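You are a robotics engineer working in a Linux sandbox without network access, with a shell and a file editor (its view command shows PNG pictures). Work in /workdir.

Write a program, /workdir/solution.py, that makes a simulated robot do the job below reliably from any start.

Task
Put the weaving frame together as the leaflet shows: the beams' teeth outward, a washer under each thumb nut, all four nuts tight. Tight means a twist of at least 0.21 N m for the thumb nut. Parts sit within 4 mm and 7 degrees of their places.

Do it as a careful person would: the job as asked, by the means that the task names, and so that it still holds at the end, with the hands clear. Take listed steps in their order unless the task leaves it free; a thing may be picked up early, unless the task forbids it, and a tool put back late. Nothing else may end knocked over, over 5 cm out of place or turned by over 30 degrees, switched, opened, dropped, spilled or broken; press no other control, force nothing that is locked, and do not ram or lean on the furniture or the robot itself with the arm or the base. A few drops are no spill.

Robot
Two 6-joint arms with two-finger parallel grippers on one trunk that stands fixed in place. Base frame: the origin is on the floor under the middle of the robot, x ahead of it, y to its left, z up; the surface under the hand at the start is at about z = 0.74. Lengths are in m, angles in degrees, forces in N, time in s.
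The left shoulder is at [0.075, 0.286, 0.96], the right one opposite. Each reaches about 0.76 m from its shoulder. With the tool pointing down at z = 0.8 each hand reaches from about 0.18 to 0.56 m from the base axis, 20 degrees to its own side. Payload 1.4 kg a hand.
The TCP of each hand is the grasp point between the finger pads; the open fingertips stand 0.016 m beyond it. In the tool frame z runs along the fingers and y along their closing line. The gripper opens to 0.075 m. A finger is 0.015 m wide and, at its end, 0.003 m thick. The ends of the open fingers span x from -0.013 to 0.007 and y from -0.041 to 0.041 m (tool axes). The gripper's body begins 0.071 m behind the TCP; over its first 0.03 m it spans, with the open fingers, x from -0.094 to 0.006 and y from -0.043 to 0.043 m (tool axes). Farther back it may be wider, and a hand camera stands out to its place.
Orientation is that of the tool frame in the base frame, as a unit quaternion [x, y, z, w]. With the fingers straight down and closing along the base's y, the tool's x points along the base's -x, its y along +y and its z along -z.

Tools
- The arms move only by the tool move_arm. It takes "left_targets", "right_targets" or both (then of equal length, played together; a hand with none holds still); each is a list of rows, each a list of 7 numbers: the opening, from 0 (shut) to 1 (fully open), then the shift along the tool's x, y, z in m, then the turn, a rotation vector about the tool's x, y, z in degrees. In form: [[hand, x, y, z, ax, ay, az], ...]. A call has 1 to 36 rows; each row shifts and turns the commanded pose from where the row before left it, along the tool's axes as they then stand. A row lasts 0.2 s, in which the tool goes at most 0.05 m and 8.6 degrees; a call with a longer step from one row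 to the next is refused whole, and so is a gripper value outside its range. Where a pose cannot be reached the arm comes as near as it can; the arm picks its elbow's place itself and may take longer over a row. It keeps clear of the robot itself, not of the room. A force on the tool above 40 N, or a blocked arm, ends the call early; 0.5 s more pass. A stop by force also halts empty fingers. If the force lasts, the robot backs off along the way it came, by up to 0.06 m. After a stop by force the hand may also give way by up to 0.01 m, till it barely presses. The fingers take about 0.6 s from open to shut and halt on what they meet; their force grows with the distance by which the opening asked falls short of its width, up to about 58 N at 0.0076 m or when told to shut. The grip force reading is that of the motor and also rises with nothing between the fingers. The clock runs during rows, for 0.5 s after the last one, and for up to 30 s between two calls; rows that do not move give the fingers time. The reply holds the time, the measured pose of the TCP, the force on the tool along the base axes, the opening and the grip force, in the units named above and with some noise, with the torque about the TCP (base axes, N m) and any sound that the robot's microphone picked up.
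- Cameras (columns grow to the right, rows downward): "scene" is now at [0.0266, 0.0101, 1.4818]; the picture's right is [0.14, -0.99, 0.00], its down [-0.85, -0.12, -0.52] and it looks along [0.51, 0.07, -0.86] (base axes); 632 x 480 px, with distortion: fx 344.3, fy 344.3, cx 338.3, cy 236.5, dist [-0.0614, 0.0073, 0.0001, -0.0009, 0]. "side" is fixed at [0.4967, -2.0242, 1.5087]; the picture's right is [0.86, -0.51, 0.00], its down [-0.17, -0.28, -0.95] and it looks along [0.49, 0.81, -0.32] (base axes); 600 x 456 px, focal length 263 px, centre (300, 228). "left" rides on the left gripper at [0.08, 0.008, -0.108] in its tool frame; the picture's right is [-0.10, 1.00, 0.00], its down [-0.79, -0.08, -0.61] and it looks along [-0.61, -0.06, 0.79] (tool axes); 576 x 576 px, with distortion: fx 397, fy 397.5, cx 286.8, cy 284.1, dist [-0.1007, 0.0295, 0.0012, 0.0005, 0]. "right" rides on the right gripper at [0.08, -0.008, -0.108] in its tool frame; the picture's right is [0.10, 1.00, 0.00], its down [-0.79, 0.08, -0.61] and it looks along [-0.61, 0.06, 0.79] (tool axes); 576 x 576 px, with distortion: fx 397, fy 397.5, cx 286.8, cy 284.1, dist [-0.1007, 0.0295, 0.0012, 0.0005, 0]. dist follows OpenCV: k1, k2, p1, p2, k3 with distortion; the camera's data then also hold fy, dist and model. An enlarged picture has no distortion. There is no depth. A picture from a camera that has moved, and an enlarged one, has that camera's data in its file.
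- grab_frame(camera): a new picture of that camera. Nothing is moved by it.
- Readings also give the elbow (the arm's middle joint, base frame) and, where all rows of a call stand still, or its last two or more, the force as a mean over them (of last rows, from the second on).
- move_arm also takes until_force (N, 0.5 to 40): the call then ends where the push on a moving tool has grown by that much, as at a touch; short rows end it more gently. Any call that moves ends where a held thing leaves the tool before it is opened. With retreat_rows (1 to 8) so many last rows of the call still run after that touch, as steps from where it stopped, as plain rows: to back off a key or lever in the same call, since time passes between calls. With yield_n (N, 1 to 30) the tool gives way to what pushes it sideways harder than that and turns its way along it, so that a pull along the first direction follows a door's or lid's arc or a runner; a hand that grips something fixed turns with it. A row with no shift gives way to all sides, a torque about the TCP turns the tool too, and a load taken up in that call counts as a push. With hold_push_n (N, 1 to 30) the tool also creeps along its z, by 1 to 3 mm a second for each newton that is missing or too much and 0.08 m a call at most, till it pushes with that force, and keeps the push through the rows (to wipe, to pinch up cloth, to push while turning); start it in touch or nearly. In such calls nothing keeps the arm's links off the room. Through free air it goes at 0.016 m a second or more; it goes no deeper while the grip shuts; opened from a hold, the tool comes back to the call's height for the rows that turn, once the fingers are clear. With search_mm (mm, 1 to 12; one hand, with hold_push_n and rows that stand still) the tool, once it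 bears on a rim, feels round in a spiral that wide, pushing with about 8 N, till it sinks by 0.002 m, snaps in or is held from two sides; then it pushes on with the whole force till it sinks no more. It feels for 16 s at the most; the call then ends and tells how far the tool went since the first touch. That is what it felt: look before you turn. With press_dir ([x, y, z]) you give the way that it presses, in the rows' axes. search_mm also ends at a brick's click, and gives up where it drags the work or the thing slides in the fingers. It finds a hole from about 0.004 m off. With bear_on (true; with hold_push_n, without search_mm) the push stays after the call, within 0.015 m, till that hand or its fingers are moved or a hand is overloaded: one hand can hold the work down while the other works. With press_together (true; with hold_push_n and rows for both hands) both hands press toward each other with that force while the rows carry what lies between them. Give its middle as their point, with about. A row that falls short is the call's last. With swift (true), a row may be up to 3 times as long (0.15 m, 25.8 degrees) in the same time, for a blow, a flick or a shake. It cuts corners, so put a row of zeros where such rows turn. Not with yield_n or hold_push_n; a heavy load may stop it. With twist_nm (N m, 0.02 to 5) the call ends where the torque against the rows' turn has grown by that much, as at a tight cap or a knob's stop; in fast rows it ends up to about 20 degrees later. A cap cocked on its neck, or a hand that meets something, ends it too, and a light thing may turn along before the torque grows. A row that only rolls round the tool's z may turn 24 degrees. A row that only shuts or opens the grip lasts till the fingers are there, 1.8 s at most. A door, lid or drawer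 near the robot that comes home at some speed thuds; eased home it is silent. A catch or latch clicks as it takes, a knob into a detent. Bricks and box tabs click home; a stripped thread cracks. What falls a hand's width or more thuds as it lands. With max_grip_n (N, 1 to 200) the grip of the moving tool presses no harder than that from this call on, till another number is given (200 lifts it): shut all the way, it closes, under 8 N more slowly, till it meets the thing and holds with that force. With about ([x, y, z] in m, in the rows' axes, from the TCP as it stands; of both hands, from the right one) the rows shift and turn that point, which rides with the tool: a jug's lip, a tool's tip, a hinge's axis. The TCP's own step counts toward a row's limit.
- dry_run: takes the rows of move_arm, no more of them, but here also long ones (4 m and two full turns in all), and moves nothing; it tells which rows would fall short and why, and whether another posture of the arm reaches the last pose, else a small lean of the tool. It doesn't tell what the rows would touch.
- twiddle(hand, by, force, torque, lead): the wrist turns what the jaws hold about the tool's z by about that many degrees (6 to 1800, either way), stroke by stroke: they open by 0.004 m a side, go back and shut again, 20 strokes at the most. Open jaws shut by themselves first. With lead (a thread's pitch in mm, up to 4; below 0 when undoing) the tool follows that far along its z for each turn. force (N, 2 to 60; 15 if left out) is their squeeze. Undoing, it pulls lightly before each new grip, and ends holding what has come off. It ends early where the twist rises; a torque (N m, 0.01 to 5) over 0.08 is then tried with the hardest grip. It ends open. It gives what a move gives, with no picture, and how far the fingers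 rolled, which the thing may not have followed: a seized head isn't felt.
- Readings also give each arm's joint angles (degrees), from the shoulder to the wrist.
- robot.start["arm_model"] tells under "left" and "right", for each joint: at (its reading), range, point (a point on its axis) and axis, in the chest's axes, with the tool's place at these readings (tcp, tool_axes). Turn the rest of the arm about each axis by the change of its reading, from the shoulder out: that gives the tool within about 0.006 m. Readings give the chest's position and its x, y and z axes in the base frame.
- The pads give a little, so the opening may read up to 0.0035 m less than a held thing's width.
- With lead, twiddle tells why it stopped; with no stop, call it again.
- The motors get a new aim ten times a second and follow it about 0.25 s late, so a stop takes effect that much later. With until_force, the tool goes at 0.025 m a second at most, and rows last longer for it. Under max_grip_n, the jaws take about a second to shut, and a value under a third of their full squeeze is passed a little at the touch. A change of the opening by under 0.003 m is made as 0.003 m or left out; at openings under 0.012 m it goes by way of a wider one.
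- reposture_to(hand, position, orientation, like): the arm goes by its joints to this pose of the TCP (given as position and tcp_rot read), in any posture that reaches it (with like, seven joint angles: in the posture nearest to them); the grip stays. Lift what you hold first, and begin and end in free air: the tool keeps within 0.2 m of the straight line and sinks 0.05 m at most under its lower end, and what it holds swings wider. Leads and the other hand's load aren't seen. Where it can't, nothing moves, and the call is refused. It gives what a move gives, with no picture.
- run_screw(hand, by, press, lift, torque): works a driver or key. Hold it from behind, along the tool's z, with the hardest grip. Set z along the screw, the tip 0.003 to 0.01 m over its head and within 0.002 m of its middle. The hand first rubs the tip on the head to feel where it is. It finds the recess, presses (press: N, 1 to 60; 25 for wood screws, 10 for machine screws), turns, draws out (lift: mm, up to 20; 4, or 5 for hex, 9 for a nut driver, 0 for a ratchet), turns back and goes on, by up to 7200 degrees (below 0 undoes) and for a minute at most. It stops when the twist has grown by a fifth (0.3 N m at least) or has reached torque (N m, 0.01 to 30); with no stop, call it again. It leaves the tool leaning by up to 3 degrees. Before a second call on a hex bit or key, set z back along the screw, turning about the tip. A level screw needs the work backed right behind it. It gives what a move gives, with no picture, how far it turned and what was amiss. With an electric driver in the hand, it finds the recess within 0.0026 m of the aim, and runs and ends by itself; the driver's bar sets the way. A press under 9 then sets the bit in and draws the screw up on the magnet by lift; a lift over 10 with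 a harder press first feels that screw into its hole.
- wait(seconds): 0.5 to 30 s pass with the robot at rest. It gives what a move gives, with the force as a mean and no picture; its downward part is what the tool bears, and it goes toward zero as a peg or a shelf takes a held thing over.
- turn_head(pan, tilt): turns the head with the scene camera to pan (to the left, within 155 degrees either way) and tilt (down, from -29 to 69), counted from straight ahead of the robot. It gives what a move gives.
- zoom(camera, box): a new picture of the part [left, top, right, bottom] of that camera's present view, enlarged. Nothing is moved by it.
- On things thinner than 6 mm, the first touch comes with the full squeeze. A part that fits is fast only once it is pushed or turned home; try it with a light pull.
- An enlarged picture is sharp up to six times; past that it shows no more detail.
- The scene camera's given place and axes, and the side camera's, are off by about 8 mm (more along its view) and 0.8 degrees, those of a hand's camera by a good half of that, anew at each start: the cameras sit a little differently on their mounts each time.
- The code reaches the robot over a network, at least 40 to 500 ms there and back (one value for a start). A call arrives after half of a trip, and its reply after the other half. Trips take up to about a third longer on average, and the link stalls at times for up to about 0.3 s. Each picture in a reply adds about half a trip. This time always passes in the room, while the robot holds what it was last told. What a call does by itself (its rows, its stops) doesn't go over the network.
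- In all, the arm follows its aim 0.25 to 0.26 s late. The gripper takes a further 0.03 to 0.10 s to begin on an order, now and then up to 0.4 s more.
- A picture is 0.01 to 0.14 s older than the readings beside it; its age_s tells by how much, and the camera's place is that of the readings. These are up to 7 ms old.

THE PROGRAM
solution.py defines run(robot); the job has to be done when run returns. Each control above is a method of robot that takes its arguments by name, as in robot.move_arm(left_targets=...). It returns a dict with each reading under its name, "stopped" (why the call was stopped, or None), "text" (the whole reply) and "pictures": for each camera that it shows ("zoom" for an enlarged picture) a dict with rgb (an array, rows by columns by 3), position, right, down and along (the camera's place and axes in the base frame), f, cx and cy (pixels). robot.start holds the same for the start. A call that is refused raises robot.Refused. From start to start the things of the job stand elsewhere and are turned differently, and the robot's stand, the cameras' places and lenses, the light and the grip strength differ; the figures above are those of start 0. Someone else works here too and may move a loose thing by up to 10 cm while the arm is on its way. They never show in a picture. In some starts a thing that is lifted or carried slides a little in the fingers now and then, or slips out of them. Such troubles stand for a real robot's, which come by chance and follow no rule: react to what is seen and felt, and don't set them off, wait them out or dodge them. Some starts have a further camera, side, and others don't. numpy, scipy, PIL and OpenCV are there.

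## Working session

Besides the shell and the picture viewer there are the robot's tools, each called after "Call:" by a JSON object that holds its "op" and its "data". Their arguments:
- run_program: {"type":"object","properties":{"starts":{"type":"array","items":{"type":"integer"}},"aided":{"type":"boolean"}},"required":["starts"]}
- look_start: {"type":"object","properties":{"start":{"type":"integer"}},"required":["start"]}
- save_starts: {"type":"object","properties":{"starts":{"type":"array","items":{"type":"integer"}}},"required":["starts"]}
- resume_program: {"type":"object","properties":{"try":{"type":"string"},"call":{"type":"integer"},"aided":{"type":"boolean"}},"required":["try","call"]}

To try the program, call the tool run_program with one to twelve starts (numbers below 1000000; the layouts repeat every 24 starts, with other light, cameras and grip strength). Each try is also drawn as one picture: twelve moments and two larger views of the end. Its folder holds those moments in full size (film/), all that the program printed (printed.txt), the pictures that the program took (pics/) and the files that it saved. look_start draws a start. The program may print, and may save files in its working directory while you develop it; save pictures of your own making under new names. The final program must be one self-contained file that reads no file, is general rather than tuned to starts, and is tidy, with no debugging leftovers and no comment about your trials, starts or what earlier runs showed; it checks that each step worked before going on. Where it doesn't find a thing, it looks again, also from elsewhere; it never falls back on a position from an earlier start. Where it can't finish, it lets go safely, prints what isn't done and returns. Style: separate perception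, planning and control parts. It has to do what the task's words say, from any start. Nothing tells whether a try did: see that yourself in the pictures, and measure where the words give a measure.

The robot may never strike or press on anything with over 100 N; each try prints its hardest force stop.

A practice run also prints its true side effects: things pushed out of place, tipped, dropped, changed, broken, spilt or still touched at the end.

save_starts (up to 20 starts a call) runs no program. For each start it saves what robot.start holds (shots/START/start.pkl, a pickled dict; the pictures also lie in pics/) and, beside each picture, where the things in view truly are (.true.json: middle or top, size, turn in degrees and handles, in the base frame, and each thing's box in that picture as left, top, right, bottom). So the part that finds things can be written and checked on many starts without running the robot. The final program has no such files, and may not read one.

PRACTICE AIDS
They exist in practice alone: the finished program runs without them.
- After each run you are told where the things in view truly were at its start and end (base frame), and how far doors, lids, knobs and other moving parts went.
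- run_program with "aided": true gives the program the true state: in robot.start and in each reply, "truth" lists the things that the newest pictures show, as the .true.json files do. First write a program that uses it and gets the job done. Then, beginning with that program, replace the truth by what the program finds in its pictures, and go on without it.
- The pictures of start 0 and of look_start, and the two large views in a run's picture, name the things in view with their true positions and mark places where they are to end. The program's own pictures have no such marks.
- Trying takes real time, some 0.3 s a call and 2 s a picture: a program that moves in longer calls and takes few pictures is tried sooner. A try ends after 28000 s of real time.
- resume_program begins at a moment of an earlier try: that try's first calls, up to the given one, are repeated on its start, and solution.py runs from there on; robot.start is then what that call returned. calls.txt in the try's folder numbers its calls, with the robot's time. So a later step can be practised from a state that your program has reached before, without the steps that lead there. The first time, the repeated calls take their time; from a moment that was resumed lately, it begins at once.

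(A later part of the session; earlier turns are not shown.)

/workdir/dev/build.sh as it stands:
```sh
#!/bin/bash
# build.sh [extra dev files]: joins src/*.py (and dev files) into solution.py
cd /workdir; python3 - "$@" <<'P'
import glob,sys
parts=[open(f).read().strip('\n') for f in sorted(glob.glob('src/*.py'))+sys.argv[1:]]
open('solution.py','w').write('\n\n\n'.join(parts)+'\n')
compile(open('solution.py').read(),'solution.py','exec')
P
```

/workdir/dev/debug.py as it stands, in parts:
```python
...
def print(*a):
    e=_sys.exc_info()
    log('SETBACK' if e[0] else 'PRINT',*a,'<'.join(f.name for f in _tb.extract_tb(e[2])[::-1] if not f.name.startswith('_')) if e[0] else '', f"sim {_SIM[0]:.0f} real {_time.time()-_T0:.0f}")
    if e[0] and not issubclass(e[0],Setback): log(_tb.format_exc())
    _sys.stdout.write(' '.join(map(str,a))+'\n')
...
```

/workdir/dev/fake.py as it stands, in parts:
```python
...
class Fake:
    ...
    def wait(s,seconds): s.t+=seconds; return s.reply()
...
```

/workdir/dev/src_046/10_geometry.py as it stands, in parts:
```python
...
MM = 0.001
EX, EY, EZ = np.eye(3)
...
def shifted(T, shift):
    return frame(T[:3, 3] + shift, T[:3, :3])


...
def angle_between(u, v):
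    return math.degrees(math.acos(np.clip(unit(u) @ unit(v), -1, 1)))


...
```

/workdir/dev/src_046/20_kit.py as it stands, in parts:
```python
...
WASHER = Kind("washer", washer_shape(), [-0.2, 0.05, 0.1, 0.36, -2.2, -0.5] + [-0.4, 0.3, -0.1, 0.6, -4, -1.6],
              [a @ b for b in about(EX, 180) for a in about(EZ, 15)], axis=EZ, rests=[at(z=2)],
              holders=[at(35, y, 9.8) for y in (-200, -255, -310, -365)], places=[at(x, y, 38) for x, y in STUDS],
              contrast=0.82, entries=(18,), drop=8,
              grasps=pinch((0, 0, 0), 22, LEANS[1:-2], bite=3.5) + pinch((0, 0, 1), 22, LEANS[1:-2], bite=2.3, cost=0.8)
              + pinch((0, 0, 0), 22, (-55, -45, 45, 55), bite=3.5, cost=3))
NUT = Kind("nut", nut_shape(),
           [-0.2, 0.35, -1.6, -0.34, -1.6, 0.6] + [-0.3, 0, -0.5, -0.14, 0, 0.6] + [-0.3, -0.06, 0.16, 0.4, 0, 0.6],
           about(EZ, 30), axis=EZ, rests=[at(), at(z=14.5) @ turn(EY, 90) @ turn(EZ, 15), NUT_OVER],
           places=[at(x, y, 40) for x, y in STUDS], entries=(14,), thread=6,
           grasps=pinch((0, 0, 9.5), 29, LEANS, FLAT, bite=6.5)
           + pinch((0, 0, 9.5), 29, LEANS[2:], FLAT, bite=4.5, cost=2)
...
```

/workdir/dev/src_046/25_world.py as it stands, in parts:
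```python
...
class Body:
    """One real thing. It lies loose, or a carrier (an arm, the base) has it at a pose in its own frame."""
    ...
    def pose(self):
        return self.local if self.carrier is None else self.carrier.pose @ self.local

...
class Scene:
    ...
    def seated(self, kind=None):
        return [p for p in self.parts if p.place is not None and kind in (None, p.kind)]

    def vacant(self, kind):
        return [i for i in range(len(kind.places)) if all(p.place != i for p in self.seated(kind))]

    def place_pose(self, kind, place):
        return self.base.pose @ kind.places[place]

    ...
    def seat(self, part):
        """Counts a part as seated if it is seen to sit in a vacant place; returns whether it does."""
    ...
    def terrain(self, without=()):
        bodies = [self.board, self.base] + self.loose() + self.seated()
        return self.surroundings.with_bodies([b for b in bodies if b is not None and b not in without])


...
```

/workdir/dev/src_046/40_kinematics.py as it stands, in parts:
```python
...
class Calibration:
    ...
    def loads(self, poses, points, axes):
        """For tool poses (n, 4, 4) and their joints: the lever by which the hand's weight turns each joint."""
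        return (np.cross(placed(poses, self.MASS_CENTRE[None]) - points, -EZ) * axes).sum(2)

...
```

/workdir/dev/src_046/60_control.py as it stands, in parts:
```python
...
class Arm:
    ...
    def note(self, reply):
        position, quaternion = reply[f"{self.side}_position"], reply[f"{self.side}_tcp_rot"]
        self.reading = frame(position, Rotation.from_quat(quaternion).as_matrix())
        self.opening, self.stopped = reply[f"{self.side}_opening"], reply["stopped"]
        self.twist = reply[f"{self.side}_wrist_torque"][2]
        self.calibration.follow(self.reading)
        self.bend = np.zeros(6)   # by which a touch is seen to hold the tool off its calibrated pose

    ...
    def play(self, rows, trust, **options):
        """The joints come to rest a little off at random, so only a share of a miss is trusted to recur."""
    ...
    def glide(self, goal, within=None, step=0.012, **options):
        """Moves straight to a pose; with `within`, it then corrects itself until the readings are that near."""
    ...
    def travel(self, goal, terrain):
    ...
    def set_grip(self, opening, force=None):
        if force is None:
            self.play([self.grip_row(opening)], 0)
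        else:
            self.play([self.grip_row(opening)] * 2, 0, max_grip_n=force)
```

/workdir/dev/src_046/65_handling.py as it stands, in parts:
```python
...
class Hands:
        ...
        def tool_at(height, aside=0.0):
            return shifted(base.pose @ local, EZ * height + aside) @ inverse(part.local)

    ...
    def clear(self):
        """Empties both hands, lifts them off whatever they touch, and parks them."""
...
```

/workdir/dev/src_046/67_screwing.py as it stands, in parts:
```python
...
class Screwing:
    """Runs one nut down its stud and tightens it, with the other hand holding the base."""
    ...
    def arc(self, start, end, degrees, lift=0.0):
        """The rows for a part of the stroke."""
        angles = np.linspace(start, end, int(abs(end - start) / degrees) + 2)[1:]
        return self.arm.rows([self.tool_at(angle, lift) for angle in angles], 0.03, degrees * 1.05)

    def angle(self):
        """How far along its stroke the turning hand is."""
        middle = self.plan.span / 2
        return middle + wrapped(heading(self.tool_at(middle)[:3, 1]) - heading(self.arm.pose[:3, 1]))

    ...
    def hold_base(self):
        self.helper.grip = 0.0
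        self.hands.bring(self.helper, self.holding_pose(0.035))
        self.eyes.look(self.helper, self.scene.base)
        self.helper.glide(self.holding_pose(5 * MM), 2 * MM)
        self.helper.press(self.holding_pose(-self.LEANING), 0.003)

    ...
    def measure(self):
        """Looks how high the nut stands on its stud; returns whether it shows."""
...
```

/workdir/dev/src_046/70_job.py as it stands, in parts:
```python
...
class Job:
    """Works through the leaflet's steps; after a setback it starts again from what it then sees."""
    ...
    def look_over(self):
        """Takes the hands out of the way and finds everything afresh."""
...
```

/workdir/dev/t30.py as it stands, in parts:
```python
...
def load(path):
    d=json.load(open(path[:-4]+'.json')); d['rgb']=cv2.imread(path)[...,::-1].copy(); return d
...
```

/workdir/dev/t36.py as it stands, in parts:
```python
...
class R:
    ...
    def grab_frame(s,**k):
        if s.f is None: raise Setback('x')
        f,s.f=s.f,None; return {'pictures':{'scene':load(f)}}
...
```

View /workdir/pics/f177.png

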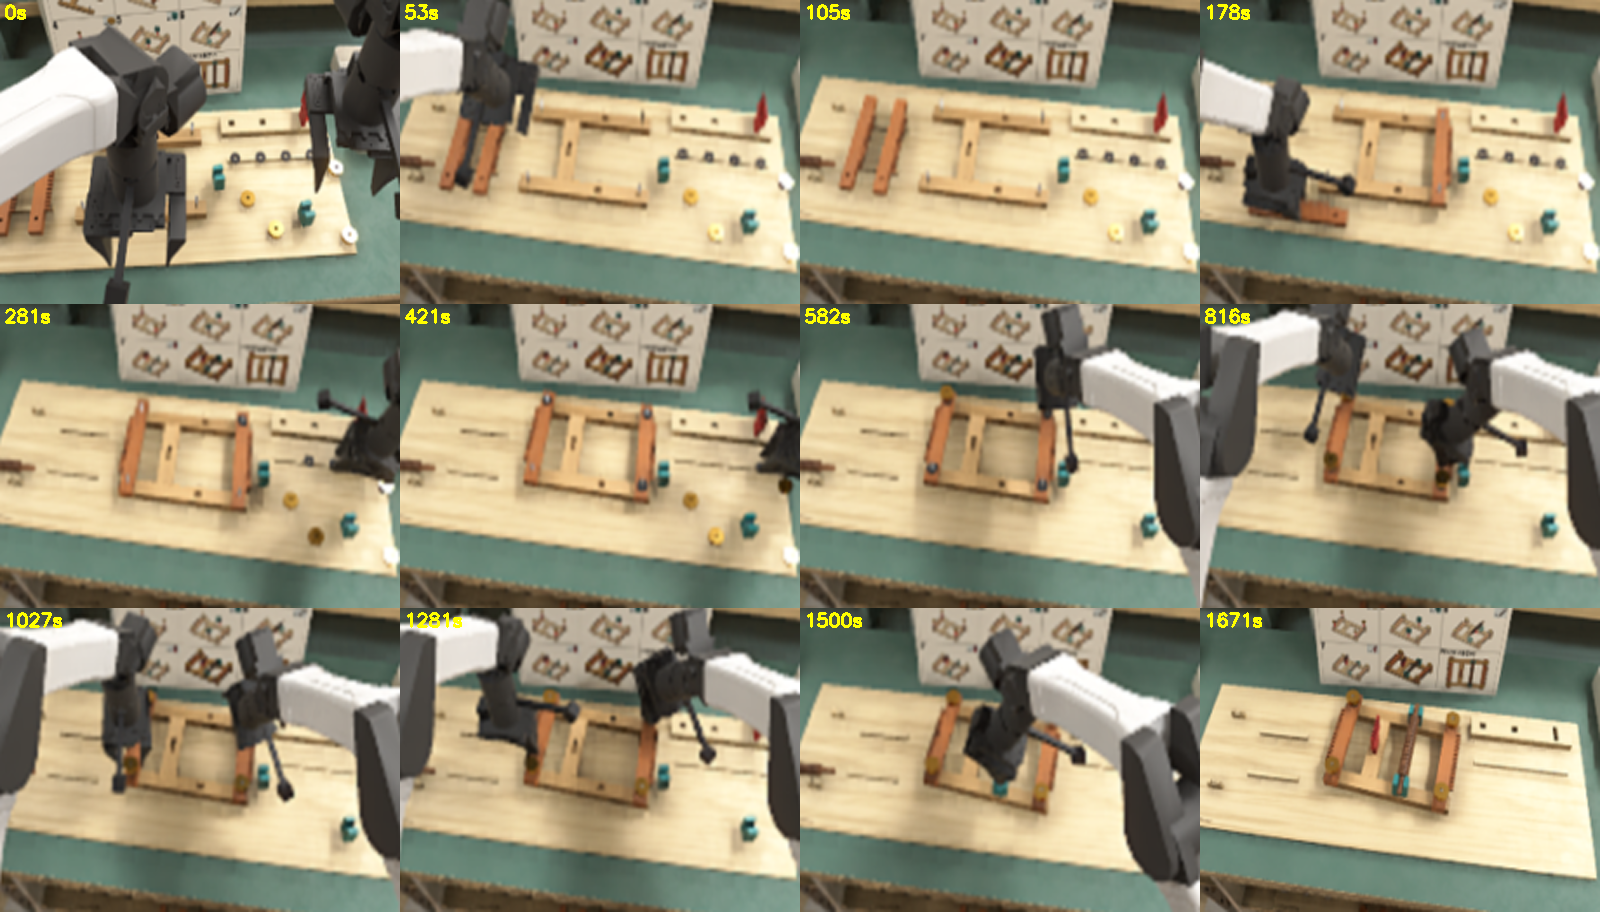

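View /workdir/pics/s.png

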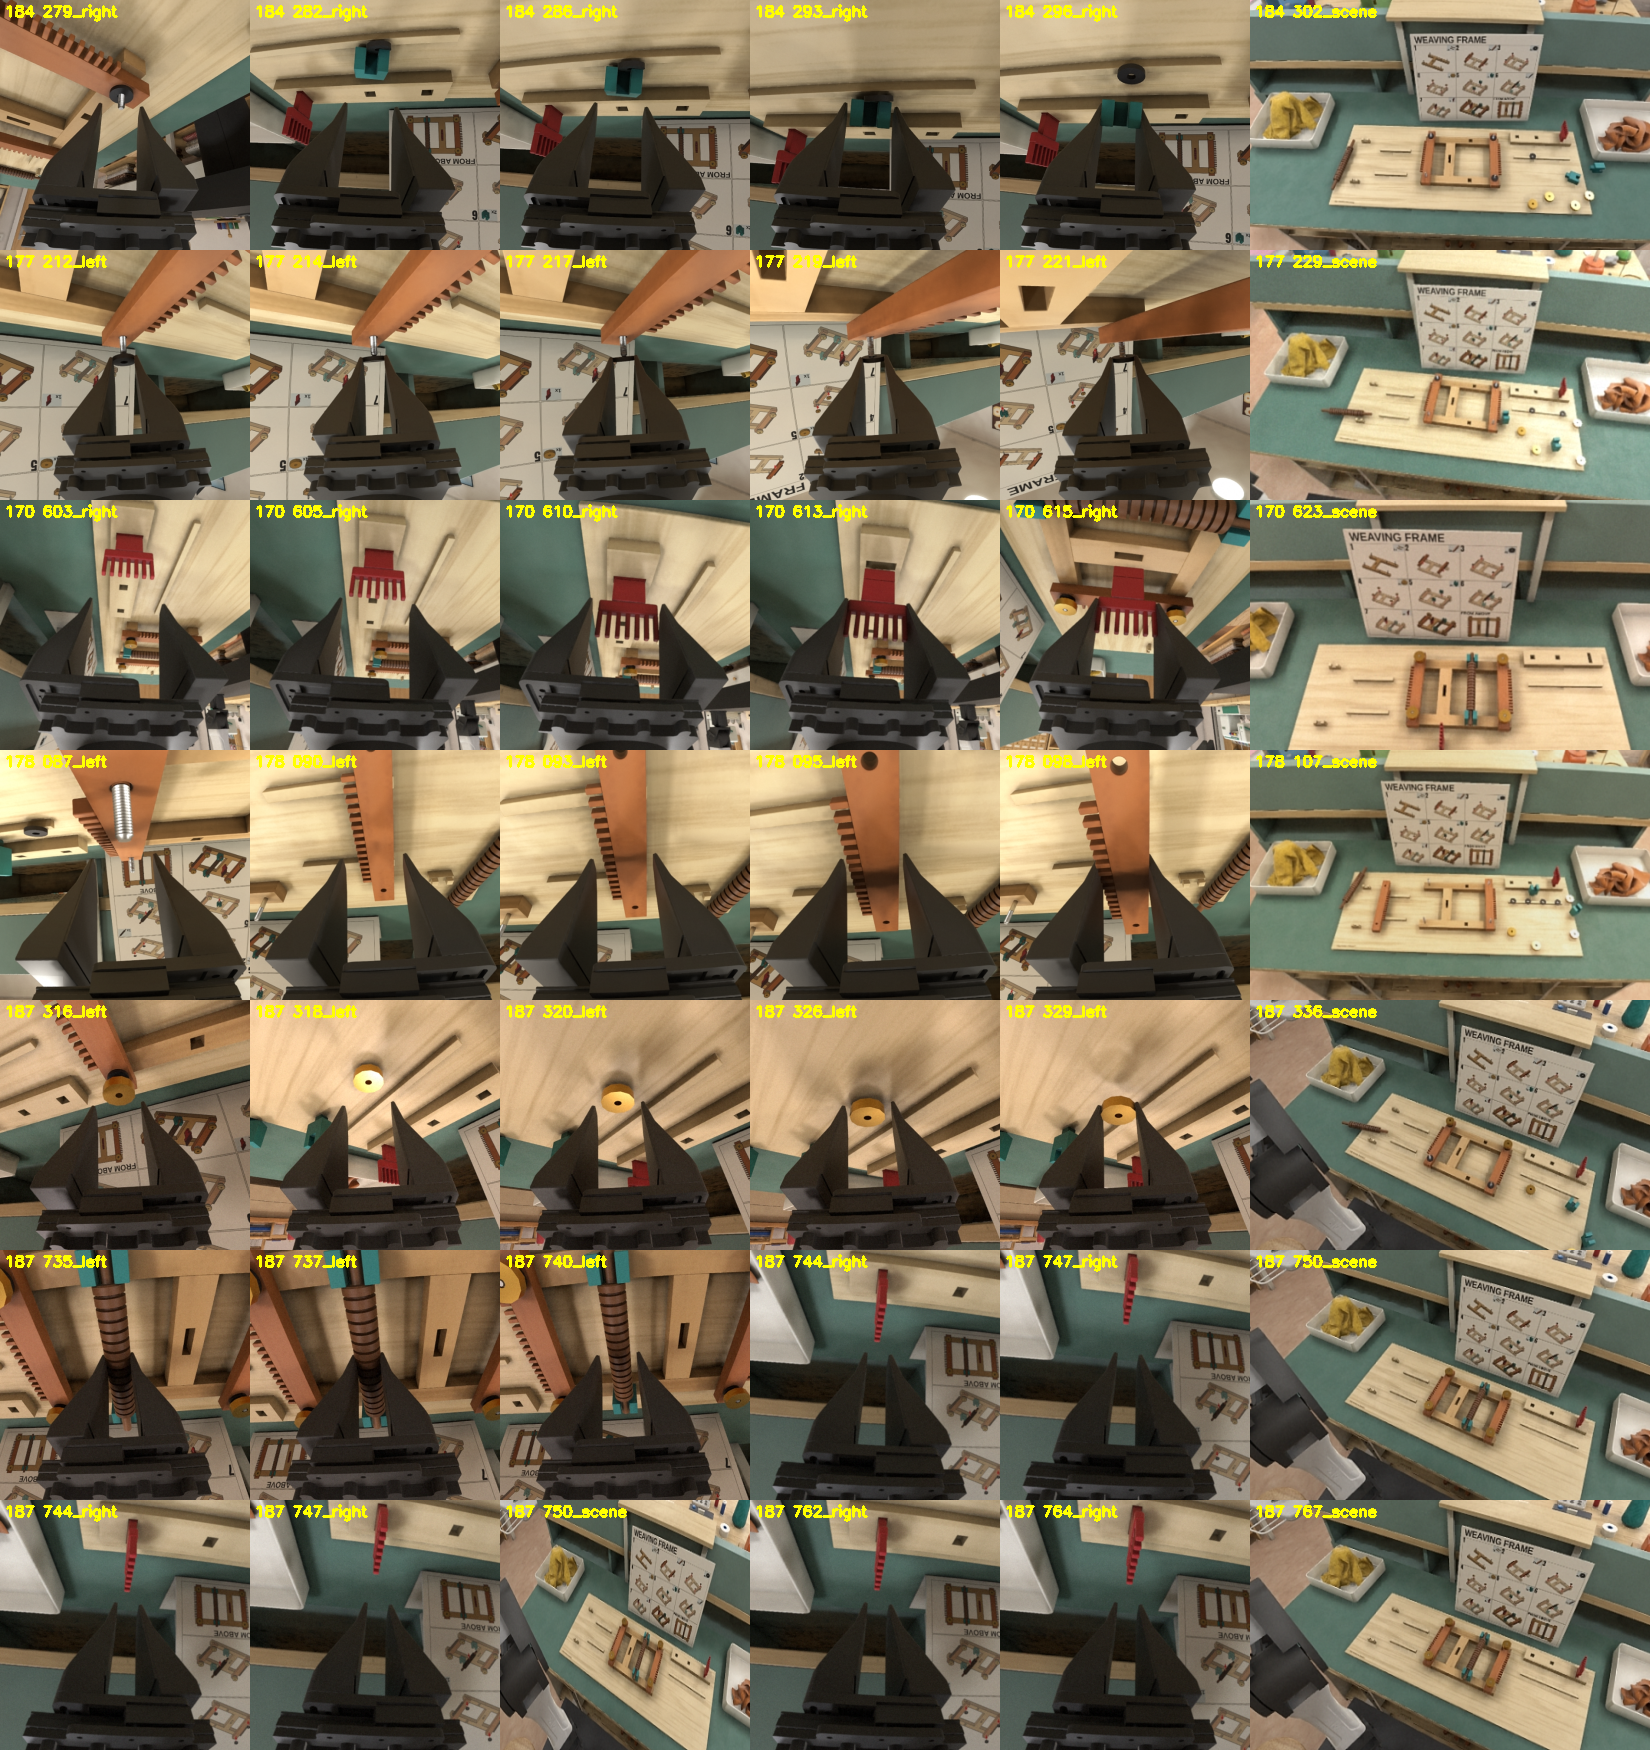

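```bash
cd /workdir; cat src/60_control.py; grep -n "start" src/*.py | grep robot; tail -12 runs/047_start177/calls.txt; cat dev/resume.txt | head; cat runs/043_start142/printed.txt | head -5; diff runs/043_start142/solution.py dev/solution_clean_041.py | head -30
```

```text
# ======================================================================================
# Control: the arms
# ======================================================================================
FULL_OPENING = 0.075


class Arm:
    """One arm. Its poses are true ones; the calibration turns them into what the robot is told."""

    def __init__(self, robot, side):
        self.robot, self.side, start = robot, side, robot.start
        self.linkage = Linkage(start["arm_model"][side], np.array(start["chest position"], float))
        self.calibration = Calibration(self.linkage)
        self.grip = FULL_OPENING   # the opening that is asked for
        self.load = self.view = self.partner = None
        self.misses = []           # poses at which something has gone wrong
        self.note(start)
        self.aim = self.reading    # the reading that the present command gives on average
        self.lens = Picture(start["pictures"][side])
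        self.mount = inverse(self.reading) @ self.lens.read_pose

    def note(self, reply):
        position, quaternion = reply[f"{self.side}_position"], reply[f"{self.side}_tcp_rot"]
        self.reading = frame(position, Rotation.from_quat(quaternion).as_matrix())
        self.opening, self.stopped = reply[f"{self.side}_opening"], reply["stopped"]
        self.twist = reply[f"{self.side}_wrist_torque"][2]
        self.calibration.follow(self.reading)
        self.bend = np.zeros(6)   # by which a touch is seen to hold the tool off its calibrated pose

    @property
    def pose(self):
        return nudged(self.calibration.estimate()[0], self.bend)

    @property
    def shape(self):
        return gripper_shape(round(self.opening / MM * 2) / 2)

    def rows(self, poses, step, degrees):
        """Moves the aim on through true poses; returns the rows for that, none longer than the step and turn."""
        rows = []
        for reading in self.calibration.readings_for(poses):
            distance, angle = gap(self.aim, reading)
            count = int(max(distance / step, angle / degrees)) + 1
            for a, b in itertools.pairwise(between(self.aim, reading, i / count) for i in range(count + 1)):
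                change = inverse(a) @ b
                turning = np.degrees(rot_vector(change[:3, :3]))
                rows.append([self.grip / FULL_OPENING, *change[:3, 3].tolist(), *turning.tolist()])
            self.aim = reading
        return rows

    def grip_row(self, opening):
        self.grip = min(opening, FULL_OPENING)
        return [self.grip / FULL_OPENING, 0, 0, 0, 0, 0, 0]

    def play(self, rows, trust, **options):
        """The joints come to rest a little off at random, so only a share of a miss is trusted to recur."""
        for first in range(0, len(rows), 36):
            reply = self.robot.move_arm(**{f"{self.side}_targets": rows[first:first + 36]}, **options)
            self.note(reply)
            if self.stopped:   # which sets the commands of both arms to where they are
                self.partner.note(reply)
                self.aim, self.partner.aim = self.reading, self.partner.reading
                return
        self.aim = between(self.aim, self.reading, trust)

    def follow(self, poses, step=0.03, degrees=7.5, trust=0.55, **options):
        self.play(self.rows(poses, step, degrees), trust, **options)

    def glide(self, goal, within=None, step=0.012, **options):
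        """Moves straight to a pose; with `within`, it then corrects itself until the readings are that near."""
        self.follow([goal], step, **options)
        for _ in range(0 if within is None or self.stopped else 6):
            distance, angle = gap(self.pose, goal)
            if distance < within and angle < 0.6:
                break
            self.follow([goal], trust=0.35)

    def press(self, goal, step=0.002, **options):
        """Moves toward a pose that a touch may keep it from."""
        self.follow([goal], step, trust=0, **options)

    def travel(self, goal, terrain):
        poses = path(self, goal, terrain)
        if poses is None:
            self.misses.append(goal)
            raise Setback(f"the {self.side} hand has no free way")
        self.follow(poses, trust=0.8)
        if self.stopped or gap(self.pose, goal)[0] > 0.015:
            raise Setback(f"the {self.side} hand did not get there ({self.stopped})")

    def set_grip(self, opening, force=None):
        if force is None:
            self.play([self.grip_row(opening)], 0)
        else:
            self.play([self.grip_row(opening)] * 2, 0, max_grip_n=force)
src/60_control.py:11:        self.robot, self.side, start = robot, side, robot.start
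773 1654.8 s move_arm
774 1655.0 s grab_frame
775 1656.4 s move_arm
776 1664.5 s move_arm
777 1664.7 s grab_frame
778 1665.1 s zoom
779 1665.4 s zoom
780 1665.7 s zoom
781 1666.0 s zoom
782 1666.3 s zoom
783 1666.6 s zoom
784 1671.3 s move_arm
/workdir/runs/024_start0/snap0392.pkl
0a1,2558
> """Puts the weaving frame together: beams, washers, thumb nuts, heddle blocks, heddle bar, comb.
> 
> Perception fits the edges of the kit's shapes to the pictures. That gives the parts' poses, and where the hands
> truly are. Planning chooses arms, grasps, stopovers and paths on a height map. Control carries the moves out and
> checks each by eye or by feel. After a setback the job goes on from a fresh look over the bench.
> """
> import contextlib
> import functools
> import itertools
> import math
> 
> import cv2
> import numpy as np
> from scipy.ndimage import minimum_filter
> from scipy.spatial import ConvexHull
> from scipy.spatial.transform import Rotation
> 
> 
> # ======================================================================================
> # Geometry
> # ======================================================================================
> MM = 0.001
> EX, EY, EZ = np.eye(3)
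> 
> 
> def unit(v):
>     v = np.asarray(v, float)
>     return v / np.maximum(np.linalg.norm(v, axis=-1, keepdims=True), 1e-12)
> 
```

Call:
{"op": "save_starts", "data": {"starts": [177]}}

```text
shots/177: start.pkl, pics/000_scene.true.json, pics/000_right.true.json, pics/000_left.true.json, pics/000_side.true.json
```

```bash
cd /workdir; python3 - <<'E'
import pickle,json,numpy as np
s=pickle.load(open('shots/177/start.pkl','rb'))
model=json.loads(json.dumps({'arm_model':s['arm_model'],'chest position':s['chest position']},default=lambda a:np.asarray(a).tolist()))
open('dev/undo_probe.py','w').write('_MODEL = '+repr(model)+'''
_run = run


class _Resumed:
    def __init__(self, robot):
        self._r = robot
        self.start = {**_MODEL, **robot.wait(seconds=0.5)}
        self.start["pictures"] = {side: robot.grab_frame(camera=side)["pictures"][side] for side in ("left", "right")}

    def __getattr__(self, name):
        return getattr(self._r, name)


def run(robot):
    if robot.start["time_s"] < 100:
        return _run(robot)
    job = Job(_Resumed(robot))
    job.look_over()
    print("seated", [(p.kind.name, p.place) for p in job.scene.seated()])
    for nut in list(job.scene.seated(NUT)):
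        try:
            s = Screwing(job.hands, nut)
            arm, span = s.arm, s.plan.span
            s.hold_base()
            arm.grip = s.OPEN
            arm.travel(s.tool_at(span, 0.03), job.scene.terrain())
            s.measure()
            s.height = 0
            arm.glide(s.tool_at(span, 0.012), 2 * MM)
            arm.glide(s.tool_at(span), 1.5 * MM, 0.006)
            twists = [arm.twist]
            arm.set_grip(0, 200)
            twists.append(arm.twist)
            for a in np.arange(span, max(span - 60, 0), -3):
                arm.play(s.arc(a, a - 3, 8.1), 0)
                twists.append(arm.twist)
            print("nut", nut.place, arm.side, "opening %.1f" % (arm.opening / MM), *("%.2f" % t for t in twists))
            arm.set_grip(s.OPEN)
            arm.glide(shifted(arm.pose, EZ * 0.03))
            s.helper.glide(shifted(s.helper.pose, EZ * 0.04))
        except Setback as e:
            print("nut", nut.place, e)
            job.hands.clear()
    job.hands.clear()
''')
E
dev/build.sh dev/undo_probe.py; python3 -c "import solution; print('ok', list(solution._MODEL))"
```

```text
ok ['arm_model', 'chest position']
```

Call:
{"op": "resume_program", "data": {"try": "047_start177", "call": 784}}

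```text
start 177: the program ran to its end; ended at 1899 s after 103 calls; force stops 0; side effects: none; picture: runs/049_start177/film.png
truly, at the start (base frame, m): toothed warp beam middle [0.51, 0.27, 0.767], turned -90.0 degrees; heddle block middle [0.494, -0.088, 0.772], turned 7.0 degrees; toothed warp beam middle [0.51, 0.34, 0.767], turned -90.0 degrees; heddle block middle [0.417, -0.254, 0.772], turned 9.0 degrees; grooved heddle bar middle [0.458, 0.48, 0.76], turned 2.0 degrees; weaving comb middle [0.62, -0.29, 0.789], turned -90.0 degrees; thick washer middle [0.545, -0.13, 0.759], turned -90.0 degrees; thick washer middle [0.545, -0.185, 0.759], turned -90.0 degrees; thick washer middle [0.545, -0.24, 0.759], turned -90.0 degrees; thick washer middle [0.545, -0.295, 0.759], turned -90.0 degrees; thumb nut middle [0.461, -0.146, 0.756], turned 79.0 degrees; thumb nut middle [0.513, -0.343, 0.756], turned -29.0 degrees; thumb nut middle [0.401, -0.194, 0.756], turned 34.0 degrees; thumb nut middle [0.382, -0.337, 0.756], turned -156.0 degrees; frame base middle [0.52, 0.07, 0.776], turned -90.0 degrees; weaving frame board middle [0.51, 0.07, 0.754], turned -90.0 degrees
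truly, at the end (base frame, m): toothed warp beam middle [0.526, -0.056, 0.777], turned -96.0 degrees; heddle block middle [0.61, 0.02, 0.78], turned 83.0 degrees; toothed warp beam middle [0.551, 0.172, 0.777], turned 83.0 degrees; heddle block middle [0.46, 0.036, 0.78], turned 84.0 degrees; grooved heddle bar middle [0.535, 0.028, 0.794], turned -96.0 degrees; weaving comb middle [0.542, 0.098, 0.791], turned -96.0 degrees; thick washer middle [0.6, -0.059, 0.787], turned -135.0 degrees; thick washer middle [0.625, 0.159, 0.787], turned 83.0 degrees; thick washer middle [0.476, 0.175, 0.787], turned 107.0 degrees; thumb nut middle [0.625, 0.159, 0.796], turned 96.0 degrees; thumb nut middle [0.476, 0.176, 0.796], turned -30.0 degrees; thumb nut middle [0.601, -0.06, 0.796], turned 22.0 degrees; thumb nut middle [0.451, -0.043, 0.796], turned -88.0 degrees
seated [('beam', 0), ('beam', 1), ('comb', 0), ('block', 1), ('block', 0), ('bar', 0), ('nut', 3), ('nut', 2)]
nut 3 right opening 27.0 -0.01 0.05 0.19 0.01 -0.26 -0.24 -0.22 -0.18 -0.17 -0.13 -0.15 -0.09 -0.05 -0.04 -0.12 -0.08 -0.09 -0.10 -0.03 -0.08 -0.08 -0.08
nut 2 left opening 27.0 -0.01 0.13 0.02 -0.20 -0.38 -0.35 -0.33 -0.23 -0.20 -0.15 -0.15 -0.07 -0.07 -0.06 -0.05 -0.03 -0.06 -0.02 -0.02 -0.07 -0.04 -0.05
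```

```bash
cd /workdir; dev/build.sh; md5sum solution.py dev/solution_clean_046.py; cat > dev/tw2.py <<'E'
# tightening curves: twist reading against the measured turn of the hand, last stroke(s) of each nut
import pickle,sys,glob,re,numpy as np
from scipy.spatial.transform import Rotation
for d in sorted(glob.glob(f'runs/{sys.argv[1]}')):
    log=open(d+'/log.txt').read()
    marks=[(int(m[1]),m[2]) for m in re.finditer(r'\[(\d+)\] SCREW \d (left|right)',log)]
    moves=[int(m[1]) for m in re.finditer(r'\[(\d+)\] (MOVE|SCREW|SURVEY)',log)]
    f=open(d+'/record.pkl','rb'); rec=[]
    while True:
        try: n,k,r=pickle.load(f)
        except EOFError: break
        if isinstance(r,dict): rec.append((n,k,{a:r[a] for a in r if 'torque' in a or 'opening' in a or 'rot' in a or 'force' in a}))
    for c,side in marks:
        end=min([m for m in moves if m>c]+[len(rec)]); pts=[]; last=None; A=0
        for n,k,r in rec[c:end]:
            if n!='move_arm' or not k.get(side+'_targets'): continue
            row=k[side+'_targets'][-1]; y=Rotation.from_quat(r[side+'_tcp_rot']).as_matrix()[:,1]; h=np.degrees(np.arctan2(y[1],y[0]))
            if row[0]==0 and abs(row[6])>0.5 and last is not None:
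                A+=(last-h+180)%360-180; pts.append(f"{A:.0f}:{r[side+'_wrist_torque'][2]:.2f}")
            elif row[0]==0 and pts: pts.append('|')
            last=h
        print(d[14:],side[0],*pts[-11:])
E
python3 dev/tw2.py '040_*'
```

```text
f0e70e6f8ce8051f60846c8d9f23d9a6  solution.py
f0e70e6f8ce8051f60846c8d9f23d9a6  dev/solution_clean_046.py
102 l 13:0.29 25:0.01 38:0.42 43:0.49 45:0.57
102 r | 161:0.03 176:0.07 189:0.06 202:0.07 208:0.02 | 222:0.08 234:0.23 240:0.19 248:0.46
102 l 13:0.28 26:0.00 36:0.78
102 r 294:0.08 308:0.10 321:0.03 327:0.06 | 341:0.02 357:0.13 368:0.04 382:0.29 387:0.36 390:0.42
103 l 12:0.39 18:0.59
103 r | 339:0.00 354:0.06 368:0.07 381:0.12 383:0.13 | 392:0.32 396:0.35 398:0.36 401:0.44
103 l 12:0.52 14:0.47 18:0.48 22:0.49 24:0.40 32:0.26 43:0.34 50:0.65
103 r 364:0.06 379:0.05 394:0.05 409:0.00 423:0.07 438:0.09 438:0.18 | 447:0.18 457:-0.02 470:0.44
104 r 87:0.03 102:0.06 116:0.08 119:0.02 | 134:0.09 147:0.11 159:0.22 167:0.24 173:0.38 176:0.45
104 l 43:0.02 58:0.03 72:0.06 86:0.08 99:0.08 112:0.04 120:-0.03 | 133:0.34 136:0.35 138:0.42
104 r 95:0.02 110:0.04 125:0.06 138:0.04 152:0.08 165:0.12 172:0.28 | 175:0.35 178:0.30 181:0.41
104 l 29:0.08 43:0.06 57:0.05 72:0.05 86:0.08 99:0.02 114:0.18 119:0.27 | 123:0.27 128:0.54
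105 r 59:0.06 | 73:0.06 87:0.00 102:0.01 117:0.04 119:0.07 | 132:0.14 142:0.21 149:0.50
105 l 14:0.07 28:0.07 43:0.03 58:0.04 73:0.13 84:0.29 89:0.32 | 92:0.35 94:0.53
105 l 114:0.00 120:0.02 | 134:0.05 148:0.03 162:0.02 177:0.07 188:0.31 192:0.25 197:0.38 199:0.42
105 r 193:0.07 206:0.06 220:-0.01 227:0.07 | 240:0.00 255:0.06 269:0.19 277:0.30 281:0.35 283:0.42
107 l 14:0.05 28:0.10 41:-0.01 56:0.19 64:0.31 70:0.47 72:0.52 75:0.64
107 r 207:0.03 221:0.05 236:0.05 251:0.03 266:-0.01 268:0.08 | 280:0.28 284:0.34 287:0.31 291:0.43
107 r 297:0.01 312:0.05 327:0.06 341:0.05 356:0.09 359:0.02 | 373:0.05 388:0.10 400:0.32 403:0.42
107 l 14:0.06 27:0.12 40:0.35 46:0.18 59:0.35 65:0.51 68:0.59
111 l 306:0.04 320:0.03 335:0.08 347:0.06 358:0.26 | 362:0.12 373:0.30 376:0.33 378:0.33 381:0.44
111 r 221:0.03 236:0.03 252:0.04 266:0.05 269:0.09 | 280:0.33 284:0.20 293:-0.03 306:0.39 309:0.58
111 l 178:0.05 192:0.05 206:-0.03 221:0.06 234:0.06 239:0.06 | 253:-0.03 266:0.34 268:0.37 271:0.42
111 r 687:0.08 700:0.05 715:0.01 730:0.03 745:0.04 747:0.08 | 761:-0.05 774:0.34 776:0.31 780:0.49
114 l 14:0.04 27:0.21 39:0.14 52:0.27 62:0.54 65:0.51 67:0.51 70:0.67
114 r 298:0.02 313:0.01 328:0.05 343:0.05 358:0.08 | | 372:0.34 376:0.37 378:0.34 382:0.45
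114 l 10:0.74
114 r 462:0.10 474:0.19 477:0.13 | 486:0.37 489:0.39 492:0.39 496:0.30 502:0.16 514:-0.02 525:0.59
63 r 58:0.03 73:0.06 87:0.26 89:0.36 | 91:0.34 94:0.24 100:0.34 104:0.20 114:0.00 126:0.48
63 l 13:0.16 26:0.46 30:0.57
63 l 14:0.05 29:0.04 43:0.09 56:0.09 69:0.16 80:0.31 85:0.44 87:0.40 90:0.51
63 r 238:0.02 | 253:0.09 265:0.09 277:0.04 291:0.05 305:0.04 318:0.03 332:0.06 345:0.18 352:0.39
66 l 98:0.01 113:0.06 120:0.08 | 132:0.06 145:0.01 161:0.05 174:0.24 179:0.27 184:0.29 188:0.43
66 r 199:0.08 212:0.05 226:0.06 239:0.06 | 252:0.04 265:0.08 278:0.13 288:0.38 291:0.37 293:0.56
66 r | 252:0.06 266:0.05 280:0.06 295:0.05 309:0.12 319:0.21 327:0.35 329:0.37 332:0.39 334:0.51
66 l 84:0.04 99:0.02 113:0.04 119:0.08 | 132:0.05 146:0.07 158:0.11 169:0.25 175:0.36 177:0.49
97 l 71:0.06 87:0.02 89:0.12 | 101:0.06 116:0.07 130:0.22 138:0.26 144:0.30 148:0.38 151:0.49
97 r 242:0.07 256:0.04 257:0.07 | 271:0.08 284:0.05 288:-0.11 | 301:0.36 304:0.40 307:0.43
97 r 386:0.07 399:0.02 413:0.04 427:0.00 442:0.02 449:0.09 | 460:0.24 466:0.24 471:0.38 474:0.41
97 l | 254:0.07 267:0.06 281:0.05 296:0.03 310:0.13 321:0.28 325:0.25 331:0.38 334:0.34 337:0.49
98 l 134:0.07 147:0.05 162:-0.01 177:0.01 192:0.03 206:0.11 218:0.23 224:0.32 228:0.31 231:0.39 234:0.54
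98 l 43:0.08 55:0.04 70:0.06 83:0.02 98:0.04 113:0.04 120:0.01 | 133:0.09 145:0.33 147:0.41
98 r 341:0.03 356:0.02 360:0.04 | 374:0.04 389:0.03 404:0.05 418:0.18 426:0.26 432:0.32 435:0.44
98 r 174:0.05 188:0.11 200:0.07 214:0.09 227:0.05 239:0.04 | 252:0.09 264:0.21 271:0.40 274:0.49
99 l 14:0.03 28:0.06 42:0.00 57:0.07 59:0.12 | 71:0.05 84:0.29 88:0.35 91:0.44
99 l 86:0.05 101:0.05 115:0.07 119:0.07 | 131:0.12 144:0.12 154:0.33 157:0.38 159:0.39 162:0.44
99 r 260:0.05 274:0.08 287:0.06 301:0.06 314:0.06 327:0.13 | 336:0.35 339:0.32 342:0.33 344:0.49
99 r 120:0.06 | 133:0.04 147:0.04 161:0.14 171:0.31 174:0.21 180:0.29 | 183:0.28 187:0.42
```

```bash
cd /workdir; python3 - <<'E'
s=open('dev/undo_probe.py').read()
i=s.index('    print("seated"')
s=s[:i]+'''    sc = job.scene
    sc.parts = [p for p in sc.parts if p.place is not None]
    for kind in (WASHER, NUT):
        for place in sc.vacant(kind):
            body = Body(kind, sc.place_pose(kind, place))
            sc.parts.append(body)
            sc.seat(body)
    for nut in list(sc.seated(NUT)):
        try:
            s = Screwing(job.hands, nut)
            arm, span = s.arm, s.plan.span
            s.hold_base()
            arm.grip = s.OPEN
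            top = min(span, 75)
            arm.travel(s.tool_at(top, 0.03), job.scene.terrain())
            s.measure()
            s.height = 0
            arm.glide(s.tool_at(top, 0.012), 2 * MM)
            arm.glide(s.tool_at(top), 1.5 * MM, 0.006)
            arm.set_grip(0, 200)
            print("nut", nut.place, arm.side, "span", span, "lean %.0f" % angle_between(arm.pose[:3, 2], -EZ), "opening %.1f" % (arm.opening / MM), "twist %.2f" % arm.twist)
            a = top

            def leg(name, step, count, limit=9):
                nonlocal a
                out = []
                for _ in range(count):
                    arm.play(s.arc(a, a + step, 8.1), 0)
                    a += step
                    first = arm.twist
                    arm.note(robot.wait(seconds=0.5))
                    out.append("%.1f:%.2f,%.2f" % (s.angle(), first, arm.twist))
                    if (first + arm.twist) / 2 > limit:
                        break
                print(" ", name, *out)

            leg("undo", -3, 15)
            leg("tighten", 3, 20, 0.45)
            leg("undo", -3, 15)
            arm.set_grip(s.OPEN)
            arm.glide(shifted(arm.pose, EZ * 0.03))
            s.helper.glide(shifted(s.helper.pose, EZ * 0.04))
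        except Setback as e:
            print("nut", nut.place, e)
            job.hands.clear()
    job.hands.clear()
'''
open('dev/undo_probe2.py','w').write(s)
E
dev/build.sh dev/undo_probe2.py; python3 -c "import solution; print('ok', list(solution._MODEL))"
```

```text
ok ['arm_model', 'chest position']
```

Call:
{"op": "resume_program", "data": {"try": "047_start177", "call": 784}}

```text
start 177: the program ran to its end; ended at 2338 s after 471 calls; force stops 0; side effects: none; picture: runs/050_start177/film.png
truly, at the start (base frame, m): toothed warp beam middle [0.51, 0.27, 0.767], turned -90.0 degrees; heddle block middle [0.494, -0.088, 0.772], turned 7.0 degrees; toothed warp beam middle [0.51, 0.34, 0.767], turned -90.0 degrees; heddle block middle [0.417, -0.254, 0.772], turned 9.0 degrees; grooved heddle bar middle [0.458, 0.48, 0.76], turned 2.0 degrees; weaving comb middle [0.62, -0.29, 0.789], turned -90.0 degrees; thick washer middle [0.545, -0.13, 0.759], turned -90.0 degrees; thick washer middle [0.545, -0.185, 0.759], turned -90.0 degrees; thick washer middle [0.545, -0.24, 0.759], turned -90.0 degrees; thick washer middle [0.545, -0.295, 0.759], turned -90.0 degrees; thumb nut middle [0.461, -0.146, 0.756], turned 79.0 degrees; thumb nut middle [0.513, -0.343, 0.756], turned -29.0 degrees; thumb nut middle [0.401, -0.194, 0.756], turned 34.0 degrees; thumb nut middle [0.382, -0.337, 0.756], turned -156.0 degrees; frame base middle [0.52, 0.07, 0.776], turned -90.0 degrees; weaving frame board middle [0.51, 0.07, 0.754], turned -90.0 degrees
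truly, at the end (base frame, m): toothed warp beam middle [0.53, -0.055, 0.777], turned -96.0 degrees; heddle block middle [0.613, 0.021, 0.78], turned 83.0 degrees; toothed warp beam middle [0.554, 0.173, 0.777], turned 84.0 degrees; heddle block middle [0.464, 0.037, 0.78], turned 84.0 degrees; grooved heddle bar middle [0.538, 0.029, 0.794], turned -96.0 degrees; weaving comb middle [0.546, 0.099, 0.791], turned -96.0 degrees; thick washer middle [0.604, -0.058, 0.787], turned -135.0 degrees; thick washer middle [0.479, 0.176, 0.787], turned 107.0 degrees; thumb nut middle [0.628, 0.16, 0.796], turned 135.0 degrees; thumb nut middle [0.479, 0.177, 0.796], turned -49.0 degrees; thumb nut middle [0.604, -0.058, 0.796], turned 54.0 degrees; thumb nut middle [0.455, -0.042, 0.796], turned -104.0 degrees
 0.09
  undo 72.5:-0.03,-0.02 70.8:-0.22,-0.18 68.3:-0.40,-0.29 65.4:-0.32,-0.31 61.7:-0.30,-0.24 58.7:-0.21,-0.21 55.5:-0.20,-0.14 52.3:-0.16,-0.13 49.2:-0.11,-0.12 45.9:-0.04,-0.04 42.9:-0.09,-0.05 39.9:-0.07,0.01 36.9:-0.02,-0.06 33.5:-0.03,0.00 30.7:-0.03,-0.06
  tighten 32.6:0.05,0.05 35.3:0.10,0.01 38.7:0.06,0.05 41.6:0.02,0.04 44.2:0.07,0.05 47.1:0.11,0.07 50.0:0.09,0.12 52.9:0.19,0.15 55.4:0.19,0.17 58.4:0.21,0.22 61.4:0.27,0.25 63.9:0.31,0.26 66.7:0.37,0.36 69.3:0.40,0.34 72.2:0.43,0.44 74.7:0.50,0.47
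  undo 74.7:0.06,0.14 73.6:-0.24,-0.20 71.8:-0.42,-0.37 68.7:-0.38,-0.34 65.4:-0.36,-0.32 62.1:-0.28,-0.26 59.1:-0.22,-0.25 55.7:-0.19,-0.14 52.3:-0.19,-0.13 49.4:-0.11,-0.11 45.6:-0.08,-0.10 42.7:-0.11,-0.05 39.6:-0.07,-0.06 36.8:-0.07,-0.01 33.6:-0.06,-0.07
nut 0 left span 60 lean 42 opening 28.1 twist -0.05
  undo 58.9:-0.36,-0.27 55.6:-0.38,-0.26 52.9:-0.38,-0.28 49.5:-0.26,-0.20 46.5:-0.37,-0.17 43.2:-0.21,-0.17 40.4:-0.26,-0.19 37.1:-0.06,-0.09 33.8:-0.11,-0.11 30.4:-0.05,-0.11 27.3:-0.08,-0.09 24.2:-0.06,-0.03 21.3:-0.07,-0.03 18.2:-0.05,-0.07 15.4:-0.07,-0.12
  tighten 17.5:0.07,0.05 20.6:0.01,0.02 23.5:0.08,0.04 26.4:0.04,0.04 29.4:0.02,0.02 32.6:0.07,0.04 35.4:0.12,0.03 38.3:0.11,0.09 41.5:0.06,0.08 44.2:0.12,0.11 47.4:0.11,0.12 49.9:0.15,0.13 52.7:0.20,0.15 55.5:0.21,0.16 58.5:0.43,0.19 61.0:0.26,0.21 63.9:0.30,0.23 66.9:0.38,0.24 69.8:0.40,0.24 73.0:0.74,0.28
  undo 72.2:-0.01,0.03 70.2:-0.31,-0.16 67.5:-0.53,-0.17 64.1:-0.51,-0.12 61.4:-0.30,-0.19 58.4:-0.42,-0.16 55.0:-0.24,-0.14 51.7:-0.29,-0.15 48.8:-0.24,-0.10 46.3:-0.13,-0.11 42.8:-0.18,-0.09 39.4:-0.07,-0.05 36.3:-0.07,-0.08 33.4:-0.06,-0.03 30.5:-0.06,-0.04
nut 1 right span 60 lean 42 opening 27.4 twist 0.09
  undo 56.9:0.05,0.06 55.2:-0.07,-0.08 52.7:-0.39,-0.17 49.7:-0.24,-0.22 46.3:-0.22,-0.15 43.5:-0.16,-0.16 40.0:-0.15,-0.06 37.6:-0.12,-0.10 34.0:-0.18,-0.11 30.9:-0.10,-0.07 28.0:-0.05,-0.08 24.8:-0.06,-0.05 21.5:-0.01,-0.03 18.9:-0.02,-0.05 15.9:-0.06,-0.05
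  tighten 17.8:0.08,0.05 20.5:0.08,0.09 23.7:0.02,0.06 26.9:0.12,0.05 29.6:0.08,0.10 32.8:0.06,0.09 35.5:0.09,0.12 38.3:0.11,0.11 41.6:0.17,0.16 43.9:0.12,0.17 47.1:0.34,0.19 49.9:0.31,0.17 52.5:0.39,0.26 55.4:0.28,0.21 58.5:0.36,0.25 61.3:0.41,0.27 64.0:0.65,0.32
  undo 63.4:-0.08,-0.04 61.7:-0.26,-0.21 59.1:-0.42,-0.24 56.2:-0.31,-0.22 52.7:-0.32,-0.21 49.9:-0.25,-0.20 46.9:-0.20,-0.18 43.6:-0.16,-0.13 40.5:-0.14,-0.12 37.5:-0.14,-0.12 34.2:-0.07,-0.09 30.8:-0.06,-0.07 28.2:-0.04,-0.06 25.0:-0.10,-0.09 22.0:-0.09,-0.09
```

```bash
cd /workdir; dev/build.sh; md5sum solution.py dev/solution_clean_046.py; head -5 runs/050_start177/printed.txt
```

```text
f0e70e6f8ce8051f60846c8d9f23d9a6  solution.py
f0e70e6f8ce8051f60846c8d9f23d9a6  dev/solution_clean_046.py
nut 3 right span 120 lean 20 opening 28.1 twist 0.04
  undo 71.3:0.15,0.15 69.2:-0.02,0.00 67.3:-0.24,-0.17 64.7:-0.25,-0.22 61.7:-0.26,-0.22 58.4:-0.21,-0.17 55.2:-0.23,-0.19 52.1:-0.16,-0.13 48.8:-0.06,-0.10 45.7:-0.11,-0.06 42.7:-0.05,-0.06 39.3:-0.01,-0.05 36.5:-0.02,-0.05 33.5:-0.04,-0.06 30.3:-0.04,-0.01
  tighten 32.5:0.11,0.04 35.4:0.04,0.02 38.2:0.05,0.03 41.4:0.06,0.01 44.4:0.05,0.04 47.1:0.08,0.05 49.9:0.11,0.06 52.7:0.13,0.11 55.6:0.19,0.11 58.3:0.18,0.17 61.1:0.28,0.21 63.7:0.29,0.26 66.7:0.36,0.29 69.5:0.35,0.30 72.2:0.55,0.41
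  undo 72.0:-0.02,0.03 70.5:-0.30,-0.24 67.9:-0.33,-0.26 64.6:-0.30,-0.27 61.7:-0.25,-0.20 58.5:-0.24,-0.16 55.4:-0.20,-0.19 52.3:-0.12,-0.16 48.8:-0.07,-0.06 45.5:-0.11,-0.07 42.6:-0.09,-0.07 39.2:-0.06,-0.05 36.4:-0.03,-0.06 33.1:-0.04,-0.07 30.1:-0.03,-0.02
nut 2 left span 120 lean 10 opening 27.4 twist 0.09
```

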